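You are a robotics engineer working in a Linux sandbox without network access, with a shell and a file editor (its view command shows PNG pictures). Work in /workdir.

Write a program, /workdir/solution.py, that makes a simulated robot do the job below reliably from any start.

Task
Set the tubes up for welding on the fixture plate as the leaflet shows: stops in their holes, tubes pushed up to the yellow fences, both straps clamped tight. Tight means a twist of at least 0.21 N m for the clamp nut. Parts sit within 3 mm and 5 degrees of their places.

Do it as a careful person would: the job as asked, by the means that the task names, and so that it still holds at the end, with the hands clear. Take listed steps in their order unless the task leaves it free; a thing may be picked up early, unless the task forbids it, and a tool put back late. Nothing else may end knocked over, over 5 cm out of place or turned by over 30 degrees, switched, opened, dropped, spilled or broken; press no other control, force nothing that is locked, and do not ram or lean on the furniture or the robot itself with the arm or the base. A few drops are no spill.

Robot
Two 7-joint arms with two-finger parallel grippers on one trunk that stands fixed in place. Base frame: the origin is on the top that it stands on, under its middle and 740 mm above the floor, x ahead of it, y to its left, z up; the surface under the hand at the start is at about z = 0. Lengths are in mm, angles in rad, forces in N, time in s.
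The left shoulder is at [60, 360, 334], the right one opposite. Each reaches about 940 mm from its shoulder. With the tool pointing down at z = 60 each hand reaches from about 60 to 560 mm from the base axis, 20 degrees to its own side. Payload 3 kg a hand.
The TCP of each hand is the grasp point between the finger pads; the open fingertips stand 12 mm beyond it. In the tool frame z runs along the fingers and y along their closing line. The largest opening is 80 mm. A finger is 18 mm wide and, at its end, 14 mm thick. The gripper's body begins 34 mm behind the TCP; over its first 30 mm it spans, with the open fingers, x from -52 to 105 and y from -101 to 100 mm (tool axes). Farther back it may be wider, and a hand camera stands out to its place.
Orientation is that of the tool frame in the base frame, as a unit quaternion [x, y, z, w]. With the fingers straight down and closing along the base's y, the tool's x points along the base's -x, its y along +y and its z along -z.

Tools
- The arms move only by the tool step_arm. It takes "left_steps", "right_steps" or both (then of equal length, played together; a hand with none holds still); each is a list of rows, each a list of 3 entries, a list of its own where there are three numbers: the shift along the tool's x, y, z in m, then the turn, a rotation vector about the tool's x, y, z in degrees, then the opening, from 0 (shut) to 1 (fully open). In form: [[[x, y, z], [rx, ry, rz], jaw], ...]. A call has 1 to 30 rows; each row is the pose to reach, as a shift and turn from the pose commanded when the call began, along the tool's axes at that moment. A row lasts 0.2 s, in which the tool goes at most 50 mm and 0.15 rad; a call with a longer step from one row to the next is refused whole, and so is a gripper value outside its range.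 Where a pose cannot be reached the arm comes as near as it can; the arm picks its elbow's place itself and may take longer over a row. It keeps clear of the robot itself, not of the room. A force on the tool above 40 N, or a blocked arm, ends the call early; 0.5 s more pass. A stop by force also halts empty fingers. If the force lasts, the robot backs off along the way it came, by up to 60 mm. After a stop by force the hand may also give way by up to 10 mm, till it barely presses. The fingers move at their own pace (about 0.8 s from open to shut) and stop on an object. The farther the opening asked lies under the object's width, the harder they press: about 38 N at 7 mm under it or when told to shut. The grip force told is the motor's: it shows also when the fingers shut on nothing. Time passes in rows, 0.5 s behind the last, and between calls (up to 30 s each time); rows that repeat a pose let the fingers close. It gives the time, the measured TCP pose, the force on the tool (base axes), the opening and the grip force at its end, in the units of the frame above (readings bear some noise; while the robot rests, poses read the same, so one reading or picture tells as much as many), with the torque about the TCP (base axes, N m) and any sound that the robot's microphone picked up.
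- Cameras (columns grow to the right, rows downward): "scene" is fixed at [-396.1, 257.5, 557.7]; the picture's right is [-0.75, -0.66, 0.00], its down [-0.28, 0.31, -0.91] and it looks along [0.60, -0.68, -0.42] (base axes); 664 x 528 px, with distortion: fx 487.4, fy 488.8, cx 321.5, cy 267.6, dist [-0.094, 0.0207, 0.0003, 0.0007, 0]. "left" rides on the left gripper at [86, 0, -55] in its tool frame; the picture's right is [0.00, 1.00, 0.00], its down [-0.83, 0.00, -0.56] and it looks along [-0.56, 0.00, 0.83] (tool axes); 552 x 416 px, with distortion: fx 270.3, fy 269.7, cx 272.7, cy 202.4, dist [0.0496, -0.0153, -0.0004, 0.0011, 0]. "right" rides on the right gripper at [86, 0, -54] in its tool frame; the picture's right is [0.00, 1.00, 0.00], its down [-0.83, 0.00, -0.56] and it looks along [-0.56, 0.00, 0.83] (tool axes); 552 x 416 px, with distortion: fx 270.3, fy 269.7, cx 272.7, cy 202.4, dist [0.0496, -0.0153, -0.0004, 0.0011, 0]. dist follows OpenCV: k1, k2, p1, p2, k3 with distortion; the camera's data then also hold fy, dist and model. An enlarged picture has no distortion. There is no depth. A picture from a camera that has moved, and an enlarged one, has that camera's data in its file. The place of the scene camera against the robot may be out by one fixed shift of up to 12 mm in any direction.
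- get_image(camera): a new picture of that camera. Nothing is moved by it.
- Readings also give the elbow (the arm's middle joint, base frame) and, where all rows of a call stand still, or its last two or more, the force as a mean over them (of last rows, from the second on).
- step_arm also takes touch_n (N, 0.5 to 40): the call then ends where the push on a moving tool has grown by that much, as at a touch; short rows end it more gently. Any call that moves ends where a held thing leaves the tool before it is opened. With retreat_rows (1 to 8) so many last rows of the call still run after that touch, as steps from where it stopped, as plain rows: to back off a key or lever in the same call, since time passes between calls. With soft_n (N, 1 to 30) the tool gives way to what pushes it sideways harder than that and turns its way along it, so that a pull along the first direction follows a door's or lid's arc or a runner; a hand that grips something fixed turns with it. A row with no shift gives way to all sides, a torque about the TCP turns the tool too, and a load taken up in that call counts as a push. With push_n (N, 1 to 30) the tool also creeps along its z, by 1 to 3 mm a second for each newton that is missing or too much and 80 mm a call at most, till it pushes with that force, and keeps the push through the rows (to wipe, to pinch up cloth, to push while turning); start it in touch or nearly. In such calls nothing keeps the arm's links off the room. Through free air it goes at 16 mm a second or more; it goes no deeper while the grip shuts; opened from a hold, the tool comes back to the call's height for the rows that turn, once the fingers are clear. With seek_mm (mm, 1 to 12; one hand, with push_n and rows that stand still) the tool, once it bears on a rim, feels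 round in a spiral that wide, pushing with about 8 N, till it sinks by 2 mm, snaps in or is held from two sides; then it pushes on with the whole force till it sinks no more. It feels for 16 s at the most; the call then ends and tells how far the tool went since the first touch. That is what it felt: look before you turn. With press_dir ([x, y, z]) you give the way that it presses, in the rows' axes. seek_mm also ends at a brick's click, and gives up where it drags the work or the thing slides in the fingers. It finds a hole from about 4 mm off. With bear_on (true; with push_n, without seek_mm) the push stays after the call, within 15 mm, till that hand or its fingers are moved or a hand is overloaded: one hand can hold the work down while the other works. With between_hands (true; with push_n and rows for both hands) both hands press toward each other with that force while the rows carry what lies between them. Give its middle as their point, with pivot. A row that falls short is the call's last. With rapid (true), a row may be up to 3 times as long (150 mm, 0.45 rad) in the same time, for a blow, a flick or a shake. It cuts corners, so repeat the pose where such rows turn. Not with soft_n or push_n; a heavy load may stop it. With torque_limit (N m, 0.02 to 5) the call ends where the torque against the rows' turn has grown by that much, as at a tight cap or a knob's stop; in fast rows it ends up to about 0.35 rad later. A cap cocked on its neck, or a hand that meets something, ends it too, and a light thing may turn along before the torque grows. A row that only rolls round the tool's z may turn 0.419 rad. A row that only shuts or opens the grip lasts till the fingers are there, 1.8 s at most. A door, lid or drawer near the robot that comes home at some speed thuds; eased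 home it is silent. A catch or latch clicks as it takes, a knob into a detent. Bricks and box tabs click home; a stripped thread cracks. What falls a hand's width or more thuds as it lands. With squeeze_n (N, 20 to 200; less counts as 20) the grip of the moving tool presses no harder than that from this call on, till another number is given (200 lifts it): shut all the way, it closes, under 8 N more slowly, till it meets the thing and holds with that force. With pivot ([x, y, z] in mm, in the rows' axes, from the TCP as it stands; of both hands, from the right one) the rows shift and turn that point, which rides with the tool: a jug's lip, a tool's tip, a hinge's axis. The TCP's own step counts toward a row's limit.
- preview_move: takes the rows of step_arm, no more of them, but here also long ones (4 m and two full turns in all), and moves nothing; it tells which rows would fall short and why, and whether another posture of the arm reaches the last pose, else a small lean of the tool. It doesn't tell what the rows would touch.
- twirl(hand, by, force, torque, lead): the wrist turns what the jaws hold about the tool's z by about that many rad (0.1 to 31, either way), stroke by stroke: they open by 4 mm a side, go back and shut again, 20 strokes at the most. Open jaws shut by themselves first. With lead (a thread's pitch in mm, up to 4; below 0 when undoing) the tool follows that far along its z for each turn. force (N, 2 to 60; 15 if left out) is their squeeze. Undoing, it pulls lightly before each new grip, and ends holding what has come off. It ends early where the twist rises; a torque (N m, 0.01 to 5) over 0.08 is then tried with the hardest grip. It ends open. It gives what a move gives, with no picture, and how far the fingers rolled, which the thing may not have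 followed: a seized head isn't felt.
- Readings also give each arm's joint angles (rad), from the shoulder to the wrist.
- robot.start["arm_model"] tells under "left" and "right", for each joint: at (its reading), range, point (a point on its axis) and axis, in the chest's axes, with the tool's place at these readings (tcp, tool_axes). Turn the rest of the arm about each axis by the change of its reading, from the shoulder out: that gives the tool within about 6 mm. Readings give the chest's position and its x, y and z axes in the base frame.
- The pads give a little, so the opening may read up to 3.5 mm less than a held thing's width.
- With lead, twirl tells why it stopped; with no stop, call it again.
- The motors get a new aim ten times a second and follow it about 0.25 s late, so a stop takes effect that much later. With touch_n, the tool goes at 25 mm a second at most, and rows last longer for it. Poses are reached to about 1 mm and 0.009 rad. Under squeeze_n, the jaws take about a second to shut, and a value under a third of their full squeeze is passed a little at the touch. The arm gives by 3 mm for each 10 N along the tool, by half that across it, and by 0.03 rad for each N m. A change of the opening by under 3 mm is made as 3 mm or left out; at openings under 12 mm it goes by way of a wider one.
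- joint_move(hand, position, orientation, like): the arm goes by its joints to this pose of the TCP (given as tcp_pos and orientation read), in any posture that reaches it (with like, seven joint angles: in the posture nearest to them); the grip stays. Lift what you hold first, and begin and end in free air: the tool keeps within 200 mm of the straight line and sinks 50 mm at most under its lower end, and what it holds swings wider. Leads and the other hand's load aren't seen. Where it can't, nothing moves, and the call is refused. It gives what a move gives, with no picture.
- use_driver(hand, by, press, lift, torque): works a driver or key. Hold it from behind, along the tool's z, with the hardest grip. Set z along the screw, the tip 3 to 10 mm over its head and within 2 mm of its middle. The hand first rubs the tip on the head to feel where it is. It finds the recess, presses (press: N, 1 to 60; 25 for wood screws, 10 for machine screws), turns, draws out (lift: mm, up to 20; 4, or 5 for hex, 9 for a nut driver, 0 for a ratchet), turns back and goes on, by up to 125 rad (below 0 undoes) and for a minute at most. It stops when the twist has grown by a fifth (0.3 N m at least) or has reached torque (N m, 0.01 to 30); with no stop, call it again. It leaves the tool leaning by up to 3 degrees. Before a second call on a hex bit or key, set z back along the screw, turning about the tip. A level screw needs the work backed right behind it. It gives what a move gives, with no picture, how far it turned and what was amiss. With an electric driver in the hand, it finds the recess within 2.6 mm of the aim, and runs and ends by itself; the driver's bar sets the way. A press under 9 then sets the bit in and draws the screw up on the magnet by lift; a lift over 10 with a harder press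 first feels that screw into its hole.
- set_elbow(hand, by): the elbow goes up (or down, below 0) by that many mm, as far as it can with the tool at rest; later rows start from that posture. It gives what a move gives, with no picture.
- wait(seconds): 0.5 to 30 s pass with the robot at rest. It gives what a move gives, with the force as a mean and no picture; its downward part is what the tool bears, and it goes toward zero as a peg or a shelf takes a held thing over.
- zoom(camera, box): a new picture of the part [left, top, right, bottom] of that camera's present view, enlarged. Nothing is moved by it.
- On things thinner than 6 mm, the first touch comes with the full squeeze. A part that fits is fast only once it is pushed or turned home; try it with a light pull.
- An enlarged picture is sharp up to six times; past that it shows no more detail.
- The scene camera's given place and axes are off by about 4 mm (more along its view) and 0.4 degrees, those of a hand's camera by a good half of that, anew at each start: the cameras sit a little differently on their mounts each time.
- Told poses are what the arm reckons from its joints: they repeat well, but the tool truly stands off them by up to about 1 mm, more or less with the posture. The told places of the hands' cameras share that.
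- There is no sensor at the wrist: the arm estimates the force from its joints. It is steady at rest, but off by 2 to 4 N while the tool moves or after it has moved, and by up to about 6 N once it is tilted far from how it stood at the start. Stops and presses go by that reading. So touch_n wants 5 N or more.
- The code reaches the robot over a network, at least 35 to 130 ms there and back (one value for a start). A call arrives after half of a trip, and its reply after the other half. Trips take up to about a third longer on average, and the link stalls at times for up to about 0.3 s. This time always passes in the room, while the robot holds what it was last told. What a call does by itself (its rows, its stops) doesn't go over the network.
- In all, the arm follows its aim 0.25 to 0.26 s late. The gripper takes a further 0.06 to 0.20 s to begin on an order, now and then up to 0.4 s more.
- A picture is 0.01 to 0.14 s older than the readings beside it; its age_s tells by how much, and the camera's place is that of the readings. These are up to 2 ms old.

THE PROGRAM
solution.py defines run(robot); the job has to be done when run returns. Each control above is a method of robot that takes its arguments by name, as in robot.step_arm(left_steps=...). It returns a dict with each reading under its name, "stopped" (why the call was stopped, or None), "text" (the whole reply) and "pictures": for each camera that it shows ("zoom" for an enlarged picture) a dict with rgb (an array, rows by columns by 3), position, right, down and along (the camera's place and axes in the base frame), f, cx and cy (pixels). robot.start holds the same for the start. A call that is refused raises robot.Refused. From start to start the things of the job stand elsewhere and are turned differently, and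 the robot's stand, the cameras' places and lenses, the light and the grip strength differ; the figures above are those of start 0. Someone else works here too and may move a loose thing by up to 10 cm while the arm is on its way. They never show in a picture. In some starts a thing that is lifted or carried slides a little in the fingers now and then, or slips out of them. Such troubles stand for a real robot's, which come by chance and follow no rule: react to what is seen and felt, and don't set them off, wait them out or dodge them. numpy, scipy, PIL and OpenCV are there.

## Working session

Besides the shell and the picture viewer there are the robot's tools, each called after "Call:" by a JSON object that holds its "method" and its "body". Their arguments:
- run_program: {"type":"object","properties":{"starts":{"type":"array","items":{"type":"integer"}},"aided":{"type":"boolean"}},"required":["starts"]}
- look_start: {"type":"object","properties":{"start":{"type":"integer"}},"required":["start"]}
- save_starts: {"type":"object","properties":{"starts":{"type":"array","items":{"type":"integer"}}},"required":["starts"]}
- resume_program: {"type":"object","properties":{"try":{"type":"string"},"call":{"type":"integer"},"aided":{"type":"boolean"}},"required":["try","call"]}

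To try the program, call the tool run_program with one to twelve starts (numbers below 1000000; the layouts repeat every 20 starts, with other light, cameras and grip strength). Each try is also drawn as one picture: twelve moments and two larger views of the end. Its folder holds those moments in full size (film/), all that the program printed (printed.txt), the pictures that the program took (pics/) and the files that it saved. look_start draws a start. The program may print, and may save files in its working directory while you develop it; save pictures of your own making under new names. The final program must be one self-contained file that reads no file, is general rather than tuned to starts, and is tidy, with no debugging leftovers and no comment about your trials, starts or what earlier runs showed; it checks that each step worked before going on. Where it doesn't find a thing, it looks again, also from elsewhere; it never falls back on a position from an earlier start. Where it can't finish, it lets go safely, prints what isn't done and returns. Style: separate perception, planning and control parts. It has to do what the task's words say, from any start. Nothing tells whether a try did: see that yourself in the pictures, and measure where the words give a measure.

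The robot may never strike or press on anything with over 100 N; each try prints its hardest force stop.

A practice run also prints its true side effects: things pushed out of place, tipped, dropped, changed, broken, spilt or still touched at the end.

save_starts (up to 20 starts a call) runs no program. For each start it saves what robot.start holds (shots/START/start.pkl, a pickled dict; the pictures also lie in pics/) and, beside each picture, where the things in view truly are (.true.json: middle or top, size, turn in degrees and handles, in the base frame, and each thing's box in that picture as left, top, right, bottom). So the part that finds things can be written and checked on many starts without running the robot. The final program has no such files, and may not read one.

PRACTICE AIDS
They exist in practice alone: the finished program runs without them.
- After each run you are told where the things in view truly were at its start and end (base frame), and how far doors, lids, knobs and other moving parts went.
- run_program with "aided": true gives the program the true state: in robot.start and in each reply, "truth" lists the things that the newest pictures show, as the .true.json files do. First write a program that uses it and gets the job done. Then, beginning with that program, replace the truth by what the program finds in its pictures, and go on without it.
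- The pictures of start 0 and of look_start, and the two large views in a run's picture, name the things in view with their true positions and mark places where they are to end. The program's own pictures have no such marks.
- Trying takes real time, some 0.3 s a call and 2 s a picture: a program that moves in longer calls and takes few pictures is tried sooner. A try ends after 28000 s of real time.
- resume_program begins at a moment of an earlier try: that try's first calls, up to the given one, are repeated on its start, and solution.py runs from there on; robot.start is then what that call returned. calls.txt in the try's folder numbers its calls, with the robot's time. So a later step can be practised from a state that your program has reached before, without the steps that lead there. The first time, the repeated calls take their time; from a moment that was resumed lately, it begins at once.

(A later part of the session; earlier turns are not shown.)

```bash
cd /workdir && for r in runs/035_start{65,66,69,71,73,74,79,83} runs/032_start{56,60,61,62,64,72}; do echo -n "$(basename $r): "; awk '/== tighten/{t=$1; printf " | "} /  roll/{for(i=1;i<=NF;i++) if($i=="T") printf "%d:%s/%s(T%s) ", $1-t,$3,$(i+2),$(i+1)}' $r/log.txt; echo; done
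```

```text
035_start65:  |  | 167:0.28/0.42(T0.23) 187:0.31/0.28(T0.03) 193:0.30/0.28(T0.08) 199:0.30/0.28(T0.07)  | 139:1.79/0.42(T-0.06) 148:1.64/0.42(T0.16) 154:0.15/0.42(T0.19) 172:0.02/0.28(T0.1) 177:0.03/0.28(T0.12) 182:0.12/0.28(T0.02) 
035_start66:  | 77:1.26/0.42(T-0.02) 148:1.12/0.42(T-0.21) 154:0.43/0.42(T-0.05) 168:3.28/0.42(T0.12) 174:0.14/0.28(T-0.04) 179:0.04/0.28(T-0.51)  | 152:1.94/0.42(T-0.44) 162:1.70/0.42(T-0.26) 182:0.01/0.28(T-0.32) 187:0.03/0.28(T-0.37) 191:0.10/0.28(T-0.3) 
035_start69:  | 137:2.01/0.42(T-0.19) 142:0.06/0.42(T-0.16) 147:0.12/0.42(T-0.02)  | 136:2.81/0.42(T-0.13) 142:0.19/0.42(T0.25) 148:0.35/0.42(T-0.08) 
035_start71:  | 147:3.04/0.42(T0.09) 165:0.02/0.28(T0.33) 170:0.12/0.28(T0.14) 174:0.11/0.28(T0.06)  | 161:1.67/0.42(T0.29) 167:0.09/0.42(T0.06) 173:0.77/0.42(T0.02) 
035_start73:  | 142:2.80/0.42(T0.17) 148:0.20/0.42(T0.14) 153:0.24/0.42(T0.0)  | 140:0.07/0.42(T0.1) 149:1.72/0.42(T0.17) 155:0.64/0.42(T0.16) 160:0.12/0.28(T0.23) 
035_start74:  | 136:2.48/0.42(T-0.15) 142:0.04/0.42(T-0.03) 147:0.14/0.42(T0.17)  | 137:2.57/0.42(T-0.27) 143:0.03/0.42(T-0.28) 148:0.15/0.42(T0.06) 
035_start79:  | 139:2.36/0.42(T-0.2) 158:0.04/0.28(T0.18) 163:0.17/0.28(T-0.1) 167:0.10/0.28(T-0.12)  | 145:2.23/0.42(T-0.17) 154:1.28/0.42(T-0.35) 159:0.19/0.42(T-0.3) 179:0.22/0.28(T-0.18) 183:0.20/0.28(T-0.23) 188:0.21/0.28(T-0.31) 
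035_start83:  | 136:2.29/0.42(T-0.32) 142:0.24/0.42(T0.07) 148:0.30/0.42(T-0.21)  | 141:2.18/0.42(T-0.27) 150:1.22/0.42(T-0.23) 159:1.48/0.42(T0.01) 179:0.16/0.28(T-0.04) 184:0.31/0.28(T-0.16) 189:0.25/0.28(T-0.19) 
032_start56:  | 139:2.14/0.42(T-0.08) 158:0.03/0.28(T0.01) 164:0.24/0.28(T0.08) 168:0.16/0.28(T0.05)  | 136:2.24/0.42(T-0.02) 143:0.32/0.42(T0.13) 148:0.26/0.42(T-0.03) 
032_start60:  | 144:2.67/0.42(T0.19) 150:0.05/0.42(T-0.06) 168:0.07/0.28(T-0.23) 172:0.06/0.28(T0.06) 177:0.10/0.28(T0.05)  | 135:2.38/0.42(T-0.27) 155:0.41/0.28(T0.17) 160:0.02/0.28(T-0.08) 163:0.05/0.28(T0.1) 
032_start61:  | 140:2.21/0.42(T-0.07) 146:0.11/0.42(T-0.02) 152:0.20/0.42(T-0.13)  | 145:2.19/0.42(T-0.08) 151:0.20/0.42(T-0.32) 157:0.34/0.42(T0.14) 
032_start62:  | 27:2.02/0.42(T0.12) 152:0.08/0.42(T-0.21) 161:1.88/0.42(T0.17) 168:0.77/0.42(T0.25) 187:0.13/0.28(T0.22) 192:0.18/0.28(T0.07) 197:0.20/0.28(T0.18)  | 144:2.39/0.42(T0.03) 150:0.11/0.42(T0.13) 168:0.16/0.28(T0.25) 174:0.34/0.28(T0.35) 178:0.26/0.28(T0.16) 
032_start64:  | 152:0.69/0.42(T0.22) 159:0.54/0.42(T0.16) 171:2.75/0.42(T0.07) 176:0.27/0.28(T0.21) 181:0.09/0.28(T0.13)  | 166:1.05/0.28(T-0.04) 171:0.29/0.28(T-0.13) 177:0.50/0.28(T0.07) 
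032_start72:  | 151:2.35/0.42(T0.01) 157:0.20/0.42(T-0.02) 162:0.20/0.42(T0.07)  | 148:2.48/0.42(T0.03) 155:0.27/0.42(T0.21) 161:0.50/0.42(T0.23) 
```

```bash
cd /workdir
grep -h -i "twirl" runs/025*/log.txt runs/024*/log.txt runs/023*/log.txt | cut -c1-420 | head -12; echo; tail -n 22 runs/026_start7/log.txt | cut -c1-300; tail -n 24 runs/027_start7/log.txt | cut -c1-220
```

```text
 915 PRINT twirl right_tcp_pos: [314.9, -364.9, 78.4] right_orientation: [0.99, -0.143, 0.002, -0.005] right_contact_force: [-0.9, 1.1, 1.3] right_mean force: [-1.23, 1.15, 1.26] right_torque: [-0.11, -0.15, -0.05] right_gripper_width: 45.1 right_finger_force: 0.0 right_joint angles: [-0.73, 0.271, 0.88, 2.683, 2.506, -0.34, 1.025] right_elbow: [203.0, -403.0, 624.0] chest position: [0.1, -0.1, 334.1] chest axes: [[1
 978 PRINT twirl right_tcp_pos: [314.5, -365.3, 75.8] right_orientation: [0.782, -0.623, 0.005, -0.009] right_contact_force: [-2.2, 1.4, -0.7] right_mean force: [-2.26, 1.41, -1.1] right_torque: [-0.19, -0.33, -0.15] right_gripper_width: 44.8 right_finger_force: 0.0 right_joint angles: [-0.387, 0.22, 0.456, 2.648, 2.824, -0.291, 1.709] right_elbow: [204.0, -380.1, 625.9] chest position: [0.1, -0.1, 334.1] chest axes:
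1056 PRINT twirl right_tcp_pos: [314.7, -365.0, 72.1] right_orientation: [0.733, 0.681, 0.008, 0.0] right_contact_force: [0.2, 1.5, 0.5] right_mean force: [0.32, 1.74, 0.49] right_torque: [-0.15, -0.02, -0.19] right_gripper_width: 44.5 right_finger_force: 0.0 right_joint angles: [-0.981, 0.393, 1.201, 2.779, 2.063, -0.405, -0.269] right_elbow: [206.1, -440.9, 614.9] chest position: [0.1, -0.1, 334.1] chest axes: [[1.
1068 PRINT twirl right_tcp_pos: [314.8, -364.5, 71.8] right_orientation: [0.752, 0.659, 0.006, -0.002] right_contact_force: [-0.4, 0.8, 0.4] right_mean force: [-0.26, 0.78, 0.47] right_torque: [-0.09, -0.14, -0.29] right_gripper_width: 44.8 right_finger_force: 0.1 right_joint angles: [-0.967, 0.394, 1.185, 2.77, 2.08, -0.408, -0.227] right_elbow: [208.1, -440.0, 614.0] chest position: [0.1, -0.1, 334.1] chest axes: [
1121 PRINT twirl right_tcp_pos: [314.6, -514.4, 78.2] right_orientation: [0.267, 0.964, -0.003, -0.004] right_contact_force: [-0.3, 1.3, 0.3] right_mean force: [0.0, 1.22, 0.61] right_torque: [-0.1, -0.13, -0.08] right_gripper_width: 45.4 right_finger_force: 0.1 right_joint angles: [-1.866, -0.154, 1.543, 2.983, 0.71, 0.225, -0.482] right_elbow: [152.1, -340.0, 647.1] chest position: [0.1, -0.1, 334.1] chest axes: [[
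1188 PRINT twirl right_tcp_pos: [312.7, -512.4, 83.5] right_orientation: [1.0, -0.016, -0.006, 0.0] right_contact_force: [-1.9, -0.1, 0.6] right_mean force: [-1.88, -0.12, 0.98] right_torque: [0.09, -0.3, -0.17] right_gripper_width: 45.4 right_finger_force: 0.0 right_joint angles: [-1.747, -0.218, 1.461, 2.978, 0.831, 0.291, 2.07] right_elbow: [150.9, -315.8, 643.9] chest position: [0.1, -0.1, 334.1] chest axes: [[1.
1191 PRINT twirl right_tcp_pos: [312.9, -513.4, 84.4] right_orientation: [1.0, -0.017, -0.005, 0.0] right_contact_force: [-2.0, 1.0, 0.5] right_mean force: [-1.93, 1.05, 0.62] right_torque: [-0.08, -0.21, -0.16] right_gripper_width: 0.0 right_finger_force: 2.2 right_joint angles: [-1.738, -0.222, 1.45, 2.978, 0.834, 0.295, 2.066] right_elbow: [150.9, -314.9, 644.0] chest position: [0.1, -0.1, 334.1] chest axes: [[1.0
1193 PRINT twirl right_tcp_pos: [312.9, -513.4, 84.4] right_orientation: [1.0, -0.016, -0.005, 0.0] right_contact_force: [-1.9, 1.2, 0.6] right_mean force: [-1.93, 1.04, 0.61] right_torque: [-0.1, -0.21, -0.17] right_gripper_width: 0.0 right_finger_force: 2.3 right_joint angles: [-1.738, -0.222, 1.45, 2.978, 0.834, 0.295, 2.066] right_elbow: [150.9, -314.9, 644.0] chest position: [0.1, -0.1, 334.1] chest axes: [[1.0,

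right_gripper_width: 40.6
right_finger_force: 0.1
right_joint angles: [-2.246, -0.096, 1.894, 2.99, 0.637, 0.15, -0.208]
right_elbow: [156.0, -364.9, 645.8]
right joints allow a turn about the tool's z of: [2.793, -3.665]
chest position: [0.1, -0.1, 334.1]
chest axes: [[1.0, 0.0, 0.0], [0.0, 1.0, 0.0], [0.0, 0.0, 1.0]]
stops so far: 1, the hardest at 45 N
1153 PRINT hard [ 314.  -514.4   69.4] T[-0.02 -0.04 -0.13] F[-1.35 -1.56  0.08] w29.1 g33 q[-2.33 -0.06  1.92  3.01  0.43  0.13 -0.56] 
1154 PRINT step 0.018 [ 314.1 -514.4   69.4] T[-0.08 -0.1  -0.12] F[-6.3  0.1  7.5] w29.1 g33 q[-2.33 -0.06  1.92  3.    0.45  0.13 -0.56] 
1154 PRINT step 0.043 [ 314.1 -514.4   69.3] T[ 0.05 -0.19 -0.14] F[-6.8  0.2  9.6] w29.1 g33 q[-2.33 -0.06  1.93  3.    0.46  0.13 -0.54] 
1155 PRINT step 0.061 [ 314.1 -514.4   69.3] T[-0.02 -0.16 -0.12] F[-6.9 -0.4  9.5] w29.1 g33 q[-2.32 -0.07  1.92  3.    0.46  0.13 -0.53] 
1156 PRINT step 0.075 [ 314.1 -514.4   69.3] T[-0.06 -0.22 -0.12] F[-7.6 -0.2  9.6] w29.1 g33 q[-2.32 -0.07  1.92  3.    0.47  0.13 -0.52] 
1157 PRINT step 0.099 [ 314.1 -514.4   69.3] T[-0.07 -0.17 -0.12] F[-6.8 -0.4  8.7] w29.1 g33 q[-2.31 -0.07  1.92  3.    0.48  0.13 -0.5 ] 
1159 PRINT open [ 314.1 -514.4   69.3] T[-0.05 -0.16 -0.15] F[-1.71  0.37  1.58] w40.3 g0 q[-2.31 -0.07  1.92  3.    0.48  0.13 -0.5 ] 
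1161 PRINT hard [ 315.1 -514.7   69.5] T[-0.14 -0.06 -0.19] F[0.51 0.46 0.49] w28.8 g33 q[-2.4  -0.04  1.96  3.01  0.31  0.12 -0.88] 
1162 PRINT step 0.020 [ 315.1 -514.7   69.5] T[-0.08 -0.06 -0.15] F[ 4.4 -5.8 -2.9] w28.8 g33 q[-2.39 -0.04  1.94  3.01  0.3   0.12 -0.85] 
1163 PRINT step 0.038 [ 315.1 -514.7   69.5] T[ 0.01 -0.04 -0.17] F[ 4.4 -7.  -3. ] w28.8 g33 q[-2.38 -0.04  1.94  3.01  0.31  0.11 -0.84] 
1163 PRINT step 0.060 [ 315.1 -514.7   69.5] T[-0.04 -0.05 -0.18] F[ 3.4 -6.1 -1.1] w28.8 g33 q[-2.4  -0.04  1.97  3.01  0.34  0.11 -0.84] 
1164 PRINT step 0.080 [ 315.1 -514.7   69.5] T[-0.02 -0.09 -0.19] F[ 4.1 -6.3 -3. ] w28.8 g33 q[-2.39 -0.05  1.96  3.01  0.34  0.11 -0.81] 
1165 PRINT step 0.096 [ 315.1 -514.8   69.5] T[-0.05 -0.06 -0.2 ] F[ 4.1 -5.9 -2.8] w28.8 g33 q[-2.38 -0.05  1.95  3.01  0.34  0.11 -0.8 ] 
1166 PRINT open [ 315.1 -514.8   69.5] T[-0.05 -0.06 -0.23] F[ 0.13  0.48 -0.5 ] w39.8 g0 q[-2.39 -0.05  1.96  3.01  0.35  0.11 -0.81] 
1255 PRINT turn 0.42 tot 37.50 [ 314.6 -514.4   70.7] T-0.08 F[-0.2  1.9  2.3] w28.6 g33 q[-0.7   2.88  1.45  0.21] [(63.0, -49.0)] 
1258 PRINT turn 0.40 tot 37.90 [ 314.7 -514.5   70.6] T0.03 F[-1.6  2.2  1.2] w28.6 g33 q[-0.73  2.88  1.46  0.61] [(63.0, -72.0)] 
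1260   play False [ 314.7 -514.6   70.6] want [ 314.2  -514.7    71.42] F [-1.2  3.   0.5] in row 5 : the torque grew by the amount asked
1260 PRINT turn 0.22 tot 38.12 [ 314.7 -514.6   70.6] T-0.15 F[-1.2  3.   0.5] w28.6 g33 q[-0.74  2.88  1.46  0.83] [(63.0, -85.0)] in row 5 : the torque grew by the amount
1261 PRINT open [ 314.7 -514.6   70.6] T-0.12 F[-1.38  3.    0.26] w39.5 g0 q[-0.74  2.88  1.46  0.83] [(63.0, -85.0)] 
1261 PRINT truth [(63.0, -85.0)]
1264 PRINT hard [ 314.6 -515.    71.7] T-0.11 F[-0.74  2.86  1.64] w28.6 g33 q[-0.71  2.88  1.44  0.33] [(63.0, -85.0)] 
1265 PRINT step 0.023 [ 314.7 -515.    71.7] T0.28 F[-1.3  2.5  1.9] w28.6 g33 q[-0.71  2.88  1.44  0.36] [(63.0, -86.0)] 
1266 PRINT step 0.027 [ 314.7 -514.9   71.7] T0.13 F[-1.5  3.6  1.8] w28.6 g33 q[-0.72  2.88  1.44  0.39] [(63.0, -86.0)] 
1267 PRINT step 0.033 [ 314.7 -514.7   71.7] T0.20 F[0.1 2.6 1.9] w28.8 g33 q[-0.72  2.88  1.44  0.42] [(63.0, -87.0)] 
1268 PRINT step 0.029 [ 314.8 -514.7   71.7] T0.12 F[-0.7  2.9  3. ] w29.1 g32 q[-0.72  2.88  1.44  0.45] [(63.0, -87.0)] 
1269 PRINT step 0.032 [ 314.8 -514.6   71.7] T0.05 F[-1.8  2.8  3.1] w29.1 g33 q[-0.72  2.88  1.44  0.48] [(63.0, -87.0)] 
1270 PRINT step 0.032 [ 314.7 -514.5   71.7] T0.12 F[-0.3  2.1  2.6] w29.1 g33 q[-0.72  2.88  1.45  0.51] [(63.0, -87.0)] 
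1271 PRINT open [ 314.7 -514.6   71.7] T-0.13 F[-0.59  2.13  2.68] w40.0 g0 q[-0.72  2.88  1.45  0.52] [(63.0, -87.0)] 
1271 PRINT truth [(63.0, -87.0)]
1274 PRINT hard [ 314.6 -515.    71.7] T-0.30 F[-0.8   1.97  0.69] w29.1 g33 q[-0.69  2.89  1.43  0.02] [(63.0, -87.0)] 
1274 PRINT step 0.023 [ 314.6 -514.8   71.7] T0.05 F[-2.1  2.3  0.5] w29.1 g33 q[-0.69  2.89  1.43  0.04] [(63.0, -87.0)] 
1276 PRINT step 0.031 [ 314.6 -514.7   71.7] T-0.01 F[-0.4  2.8  0.6] w29.1 g33 q[-0.69  2.89  1.43  0.08] [(63.0, -87.0)] 
1276 PRINT step 0.030 [ 314.6 -514.6   71.7] T0.09 F[-1.2  2.4  1.1] w29.1 g33 q[-0.69  2.89  1.43  0.11] [(63.0, -87.0)] 
1277 PRINT step 0.033 [ 314.6 -514.5   71.7] T-0.19 F[-1.5  2.5  1.6] w29.1 g33 q[-0.69  2.89  1.43  0.14] [(63.0, -87.0)] 
1278 PRINT step 0.035 [ 314.6 -514.4   71.7] T-0.01 F[-1.1  1.   1.5] w28.8 g33 q[-0.7   2.89  1.43  0.17] [(63.0, -87.0)] 
1279 PRINT step 0.024 [ 314.6 -514.4   71.7] T-0.24 F[-1.5  1.3  1.6] w28.8 g32 q[-0.7   2.89  1.44  0.2 ] [(63.0, -87.0)] 
1280 PRINT open [ 314.6 -514.4   71.7] T-0.19 F[-2.5   1.26  1.61] w39.8 g0 q[-0.7   2.89  1.43  0.2 ] [(63.0, -87.0)] 
1280 PRINT truth [(63.0, -87.0)]grep: runs/024*/log.txt: No such file or directory
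```

```bash
cd /workdir && wc -l src/*.py && ls runs | tail -30
```

```text
    16 src/00_head.py
   136 src/10_geometry.py
   212 src/20_things.py
   328 src/30_views.py
   471 src/35_survey.py
   160 src/40_arm_model.py
   204 src/45_paths.py
   526 src/50_handling.py
    92 src/60_control.py
   156 src/62_hand.py
   178 src/70_lookout.py
   419 src/80_job.py
  2898 total
029_start52
029_start53
029_start54
030_start48
031_start55
032_start56
032_start57
032_start58
032_start60
032_start61
032_start62
032_start64
032_start68
032_start70
032_start72
033_start3
034_start59
034_start63
034_start77
034_start78
035_start65
035_start66
035_start67
035_start69
035_start71
035_start73
035_start74
035_start79
035_start83
035_start98
```

```bash
cd /workdir && cat src/80_job.py
```

```text
# ======================================================================================
# The job: the leaflet's steps
# ======================================================================================

ATTEMPTS = 7             # at one step
SETBACKS = 40            # in all
OVERSHOOT = 1.2          # of a push against a fence
THREAD_LEAD = 1.25
THREAD_RUN = 7.7         # that a nut goes down from where it meets the thread
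NUT_OPENING = 40.0
CLAMP_TWIST = 0.42       # N m
SLIPPING_TWIST = 0.28    # N m, asked for where the pads slip before that

# How far above its place a part may first touch, and from how high it may be let go.
FIRST_TOUCH = {LONG_TUBE: 9, STRAP: 26, NUT: 7}
LAST_DROP = {STOP: SEATED, LONG_TUBE: 8, SHORT_TUBE: 7, STRAP: 5, NUT: SEATED}

STEPS = ([("put_in", STOP, seat) for seat in STOP_SEATS]
         + [("put_in", LONG_TUBE, FAR_TUBE_SEAT), ("push_home", LONG_TUBE, FAR_TUBE_SEAT),
            ("put_in", LONG_TUBE, NEAR_TUBE_SEAT), ("push_back", LONG_TUBE, NEAR_TUBE_SEAT)]
         + [("put_in", SHORT_TUBE, seat) for seat in SHORT_TUBE_SEATS]
         + [("look_over", LONG_TUBE, NEAR_TUBE_SEAT),
            ("push_home", SHORT_TUBE, SHORT_TUBE_SEATS[0]), ("push_home", LONG_TUBE, NEAR_TUBE_SEAT),
            ("check", LONG_TUBE, NEAR_TUBE_SEAT)]
         + [("put_in", STRAP, seat) for seat in STRAP_SEATS] + [("check", STRAP, STRAP_SEATS[-1])]
         + [(action, NUT, seat) for seat in NUT_SEATS for action in ("put_in", "tighten")]
         + [("check", NUT, NUT_SEATS[-1])])


def drop_points(seat):
    """Where a part may be let go for a seat, as shifts along the plate's axes with costs."""
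    if seat is FAR_TUBE_SEAT:
        return [((-21, -9, 0), 0.0)]
    if seat is NEAR_TUBE_SEAT:
        return [((x, -y, 0), y / 50) for x in (20, 28) for y in (9, 50, 80, 110)]
    if seat is SHORT_TUBE_SEATS[0]:
        return [((-0.6, -0.8, z), z / 2) for z in (5.5, 9.5)]
    if seat in SHORT_TUBE_SEATS:
        return [((-0.6, 0, 0), 0.0)]
    if seat in NUT_SEATS:
        return [((0, 0, THREAD_RUN), 0.0)]
    return [((0, 0, 0), 0.0)]


class Job:
    def __init__(self, robot):
        self.robot = robot
        self.hand = Hand(robot)
        self.scene = Scene()
        self.planner = Planner(self.scene)
        self.lookout = Lookout(self.hand, self.planner)

    # ---- moving one part ----

    def go_to(self, station):
        try:
            self.hand.travel(station, self.scene.solids())
        except Misfit:
            self.planner.failed.append(station.tool)
            raise

    def check_way(self, way, station, part=None):
        """Makes sure that a way which has been shifted is still free and in reach."""
        room = hand_clearance(between(way, 7), station.opening, self.scene.solids(part)).min()
        if room < 0.3:
            raise Misfit("there is less room for the hand than it seemed")
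        if not self.hand.reaches(*way):
            self.planner.failed.append(way[-1])
            raise Misfit("the arm cannot follow the way")

    def hover_over(self, part, station):
        """Goes to a station and looks again; returns its way, fitted to the part."""
        self.go_to(station)
        planned = part.pose
        try:
            self.lookout.remeasure(part)
        except Trouble:
            self.planner.failed.append(station.tool)
            raise
        motion = part.pose @ planned.inverse()
        if part.kind.is_round and part.is_upright and planned.R[2, 2] > 0.9:
            motion = Pose(part.pose.p - planned.p)
        if np.trace(motion.R) < 2.9:
            raise Misfit(f"{part} lies otherwise than it seemed")
        way = station.moved(motion)
        self.check_way(way, station, part)
        return way

    def pick(self, transfer):
        part = transfer.part
        way = self.hover_over(part, transfer.pick)
        if self.hand.descend(way) > SEATED:
            self.planner.failed.append(way[-1])
            raise Trouble(f"the fingers met something beside {part}")
        off = self.hand.pose.twist_to(way[-1]) * (1, 0, 1, 0, 1, 0)
        self.hand.grasp(part.kind, Pose().nudged(off) @ transfer.grip.tool.inverse())
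        self.scene.parts.remove(part)
        self.hand.withdraw()

    def carry(self, targets, station=None, exactly=True):
        """Brings the held part over one of the targets; returns the way down and the station."""
        hand, scene = self.hand, self.scene
        for _ in range(3):
            station = station or self.planner.placing(hand.held, hand.held.pose.inverse(), targets)
            if station is None:
                break
            try:
                self.go_to(station)
                shift = plate_shift(self.lookout.measure_held(exactly), scene)
                way = station.moved(station.label.shifted(shift)
                                    @ hand.held.pose.inverse() @ station.tool.inverse())
                self.check_way(way, station)
                return way, station
            except Misfit:
                station = None
        return None

    def lower(self, way):
        """Sets the held part down, and tells whether it is deep enough to be let go."""
        hand, kind = self.hand, self.hand.held.kind
        if kind is STOP:
            hand.peck(way, PIN_LENGTH)
        elif kind is SHORT_TUBE:
            hand.tuck_in(way, *tucking(way[-1], hand.held, self.scene.plate))
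        elif hand.descend(way, FIRST_TOUCH[kind]) > LAST_DROP[kind] and kind.bore:
            hand.feel_for_stud()
        hand.check_hold()
        if hand.is_blocked:
            self.planner.failed.append(way[-1])
        return hand.pose.p[2] - way[-1].p[2] <= LAST_DROP[kind]

    def let_go(self, station, rest):
        """Opens the fingers; the part drops to the level of the given pose."""
        kind, pose = self.hand.held.kind, self.hand.release(station.opening)
        level = Rotation.align_vectors([rest.R[:, 2]], [pose.R[:, 2]])[0].as_matrix()
        self.scene.parts.append(Part(kind, Pose((*pose.p[:2], rest.p[2]), level @ pose.R)))
        return self.scene.parts[-1]

    def set_aside(self, station=None):
        """Lays the held part on the bare bench."""
        carried = station and self.carry([], station, exactly=False)
        carried = carried or first(self.carry(places, exactly=False)
                                   for places in self.planner.resting_places(self.hand.held))
        if not carried:
            raise Trouble(f"the {self.hand.held.kind.name} cannot be set down in this grip")
        way, station = carried
        self.hand.descend(way)
        self.let_go(station, station.label)
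        self.hand.withdraw()

    def drag(self, stroke):
        hand, part = self.hand, stroke.part
        way = self.hover_over(part, stroke.station)
        hand.descend(way[:3])
        hand.bear_down(16)
        hand.bear_down(16, way[3])
        hand.way_out = way[4:]
        hand.withdraw()
        part.pose = part.pose.shifted(way[3].p - way[2].p)
        self.lookout.remeasure(part)

    def shove(self, stroke, firmly=True):
        """Pushes a part against something firm, or else creeps up to the stroke's very end."""
        hand, way = self.hand, stroke.station.way
        self.go_to(stroke.station)
        self.check_way(way, stroke.station, stroke.part)
        if hand.descend(way[:3]) > SEATED:
            self.planner.failed.append(way[2])
            raise Trouble(f"the fingers met something beside {stroke.part}")
        heading = unit(way[3].p - way[2].p)
        hand.way_out = way[4:]
        hand.move(way[3].shifted((OVERSHOOT if firmly else -OVERSHOOT) * heading),
                  step=4, rest=1, touch_n=FIRM_TOUCH)
        if not firmly:
            hand.creep(way[3], heading, 2 * HOLE_PITCH if stroke.station.opening else 0)
        hand.move(hand.commanded.shifted(-3 * heading), step=3)
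        hand.withdraw()
        stroke.part.pose = stroke.target

    def rake(self, raking):
        hand, station = self.hand, raking.stroke.station
        self.pick(raking.rake)
        self.go_to(station)
        self.lookout.measure_held(exactly=True)
        start = station.way[2]
        shift = (start @ RAKE_GRIP.tool.inverse())(RAKE_TIP) - (start @ hand.held.pose)(RAKE_TIP)
        way = [pose.shifted(shift) for pose in station.way]
        self.check_way(way, station, raking.part)
        if hand.descend(way[:3]) < 8:
            hand.way_out = way[4:]
            hand.move(way[3], step=3, rest=2, touch_n=FIRM_TOUCH)
        else:
            self.planner.failed.append(way[2])
        hand.withdraw()
        raking.part.pose = raking.stroke.target
        self.set_aside(raking.rake.place)
        self.lookout.survey()

    def run_errand(self, errand):
        if errand.part.seat:
            self.scene.unseat(errand.part)
        if isinstance(errand, Transfer):
            self.pick(errand)
            self.set_aside(errand.place)
        elif isinstance(errand, Raking):
            self.rake(errand)
        elif errand.is_drag:
            self.drag(errand)
        else:
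            self.shove(errand)

    def fetch(self, kind, targets):
        """Picks a part up in a grip that suits the targets, after making room if need be."""
        for _ in range(8):
            parts = self.scene.loose(kind)
            parts = list(filter(self.scene.is_on_plate, parts)) or parts
            if not parts:
                raise Trouble(f"no loose {kind.name} is to be seen")
            transfer = self.planner.transfer(parts, targets)
            if transfer:
                self.pick(transfer)
                return transfer.place
            errand = first(map(self.planner.freeing, parts))
            if errand is None:
                break
            self.run_errand(errand)
        raise Trouble(f"no {kind.name} can be gripped")

    # ---- the steps ----

    def put_in(self, kind, seat):
        """Brings a part to its seat, or next to it if it is to be pushed or screwed home."""
        plate = self.scene.plate
        self.make_way(kind, seat)
        targets = [(plate @ seat.shifted(shift), cost) for shift, cost in drop_points(seat)]
        station = self.fetch(kind, targets)
        for _ in range(3 if kind is SHORT_TUBE else 2):
            carried = self.carry(targets, station)
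            if not carried:
                raise Trouble(f"the {kind.name} cannot be put in with this grip")
            way, station = carried
            if self.lower(way):
                break
            station = None
        else:
            raise Trouble(f"the {kind.name} does not go down into its place")
        rest = plate @ seat
        if kind is NUT:
            rest = rest.shifted((THREAD_RUN - self.start_thread()) * UP)
        part = self.let_go(station, rest)
        part.seat = seat
        if kind.is_round:
            part.pose = rest

    def make_way(self, kind, seat):
        """Takes stray parts off the plate, and tubes away from a stop's hole."""
        scene = self.scene
        for tube in filter(None, map(scene.seated, SHORT_TUBE_SEATS)):
            if kind is STOP and tube in scene.movable() and np.linalg.norm(tube.seat.p - seat.p) < 30:
                scene.unseat(tube)
        for part in filter(scene.is_on_plate, scene.loose()):
            errand = part.kind is not kind and self.planner.freeing(part, 0)
            if errand:
                self.run_errand(errand)
        if seat in STOP_SEATS[:2] and scene.seated(NEAR_TUBE_SEAT):
            self.push_home(LONG_TUBE, NEAR_TUBE_SEAT)

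    def push_home(self, kind, seat):
        """Pushes a tube up to the left fence and across to its place, till it is seen there."""
        part, place = self.scene.seated(seat), self.scene.plate @ seat
        for tolerance in (1.1, 1.1, 1.5, 1.9, 2.1, 2.3, 2.6):
            self.lookout.inspect(part)
            along, across, _ = part.pose.R.T @ (place.p - part.pose.p)
            askew = abs(np.sin(part.pose.yaw - place.yaw)) * kind.half[0]
            if kind is LONG_TUBE and abs(along) > tolerance + 0.3:
                stroke = self.planner.shoving(part, 0, along)
            elif abs(across) + askew / 2 > tolerance:
                shift = (across + np.copysign(LAG, across)) * part.pose.R[:, 1]
                stroke = self.planner.shoving(part, 1, across) or self.planner.drawing(part, shift)
            else:
                return
            if stroke:
                (self.drag if stroke.is_drag else self.shove)(stroke)
        raise Trouble(f"{part} does not go home")

    def push_back(self, kind, seat):
        """Brings the near tube close to its stops, so that the short ones fit in.

        A push against the stops would lift them out of their holes.
        """
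        scene, tube = self.scene, self.scene.seated(seat)
        if all(map(scene.seated, SHORT_TUBE_SEATS)):
            return
        for tolerance in (0.5, 0.5, 0.5, 0.6, 0.6, 0.7, 0.8, 0.9, 1.0):
            self.lookout.inspect(tube)
            along = tube.pose.inverse()(scene.plate(seat.p))[0]
            if abs(along) > 14:
                stroke = self.planner.shoving(tube, 0, along - 7 * np.sign(along))
            elif scene.gaps_at_stops(tube).max() > tolerance:
                stroke = self.planner.backing(tube)
            else:
                return self.look_over()
            if stroke:
                self.shove(stroke, firmly=False)
        raise Trouble(f"{tube} does not go back to its stops")

    def start_thread(self):
        """Turns the held nut back on the stud's tip, then on; tells how far it has gone down."""
        hand = self.hand
        centre = hand.commanded.p - UP
        back, on = roll_range(hand.joints, NUT_OPENING + 8, self.scene.furniture)
        back = hand.roll(centre, np.clip(on - 3.0, back, 0), 0.15)
        turned = hand.roll(centre, min(on - back, 3.0), 0.12, THREAD_LEAD, torque_limit=CLAMP_TWIST)
        hand.check_hold()
        return turned * THREAD_LEAD / (2 * np.pi)

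    def tighten(self, kind, seat):
        """Runs a nut down stroke by stroke, till it has thrice withstood the twist on the strap."""
        hand, nut, home = self.hand, self.scene.seated(seat), self.scene.plate @ seat
        station = self.planner.turning(nut)
        if station is None:
            raise Trouble(f"there is no room to turn {nut}")
        way = self.hover_over(nut, station)
        if hand.descend(way) > SEATED:
            raise Trouble(f"the fingers met something beside {nut}")
        grip_height = hand.commanded.p - nut.pose.p
        left, stalls = nut.pose.p[2] - home.p[2], 0
        while stalls < 3 or left > 1.5:
            if left < -3 or stalls > 4:
                raise Trouble(f"{nut} does not get tight on its strap")
            centre = nut.pose.p + grip_height
            back, on = roll_range(hand.joints, station.opening, self.scene.furniture)
            back = hand.roll(centre, np.clip(on - 3.3, back, 0), 0.35)
            hand.grasp(NUT, hand.pose.inverse() @ nut.pose)
            turned = hand.roll(centre, min(on - back, 3.3), 0.12, THREAD_LEAD,
                               torque_limit=CLAMP_TWIST if left > -0.5 else SLIPPING_TWIST)
            has_stalled = "torque" in (hand.reply["stopped"] or "")
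            stalls = (stalls if turned < 1.0 else 0) + 1 if has_stalled else 0
            hand.release(NUT_OPENING)
            left -= max(turned, 0.1) * THREAD_LEAD / (2 * np.pi)
            nut.pose.p[2] = home.p[2] + max(left, 0)

    def look_over(self, *_):
        self.lookout.check_fixture()

    def check(self, *_):
        """Measures all parts on the fixture, and opens the steps again for those that are off."""
        scene = self.scene
        self.look_over()
        for part in scene.parts:
            if part.seat is not None and not part.kind.is_round:
                along, across, turn = scene.off_seat(part, part.seat)
                if np.hypot(along, across) > 2.6 or turn > np.radians(4):
                    can_be_lifted = part.kind is STRAP and not any(map(scene.seated, NUT_SEATS))
                    (scene.unseat if can_be_lifted else scene.reopen)(part)
                    raise Misfit(f"{part} is {np.hypot(along, across):.1f} mm and "
                                 f"{np.degrees(turn):.1f} degrees off")

    def open_steps(self):
        return [(action, kind, seat) for action, kind, seat in STEPS
                if not self.scene.seated(seat)
                or action not in {"put_in", *self.scene.seated(seat).done}]

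    def free_hand(self):
        self.hand.withdraw()
        if self.hand.held:
            self.set_aside()

    def recover(self, attempt):
        """After trouble: empties the hand and looks round."""
        for _ in range(3):
            try:
                self.free_hand()
                return self.lookout.survey(attempt)
            except Trouble as trouble:
                print(f"Once more: {trouble}.")
        raise Trouble("the hand cannot get free")

    def work(self):
        """Takes the first open step, till none is left."""
        rest_left_arm(self.robot)
        self.lookout.first_survey()
        setbacks = []
        while self.open_steps():
            action, kind, seat = step = self.open_steps()[0]
            if setbacks.count(step) >= ATTEMPTS or len(setbacks) >= SETBACKS:
                raise Trouble(f"the attempts with the {kind.name} have run out")
            try:
                getattr(self, action)(kind, seat)
                self.hand.withdraw()
                self.scene.seated(seat).done.add(action)
            except Misfit as misfit:
                print(f"Planning anew: {misfit}.")
                setbacks.append(step)
                if self.hand.held:
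                    self.recover(len(setbacks))
            except Trouble as trouble:
                print(f"Looking again: {trouble}.")
                setbacks.append(step)
                self.recover(len(setbacks))

    def run(self):
        try:
            self.work()
            print("The tubes are set up and both straps are clamped.")
        except Trouble as trouble:
            print(f"The job is not finished: {trouble}.")
            print("Not done: " + ", ".join(f"{action.replace('_', ' ')} ({kind.name})"
                                           for action, kind, _ in self.open_steps()) + ".")
            try:
                self.free_hand()
            except Trouble as further:
                print(f"The hand stays as it is: {further}.")


def run(robot):
    Job(robot).run()
```

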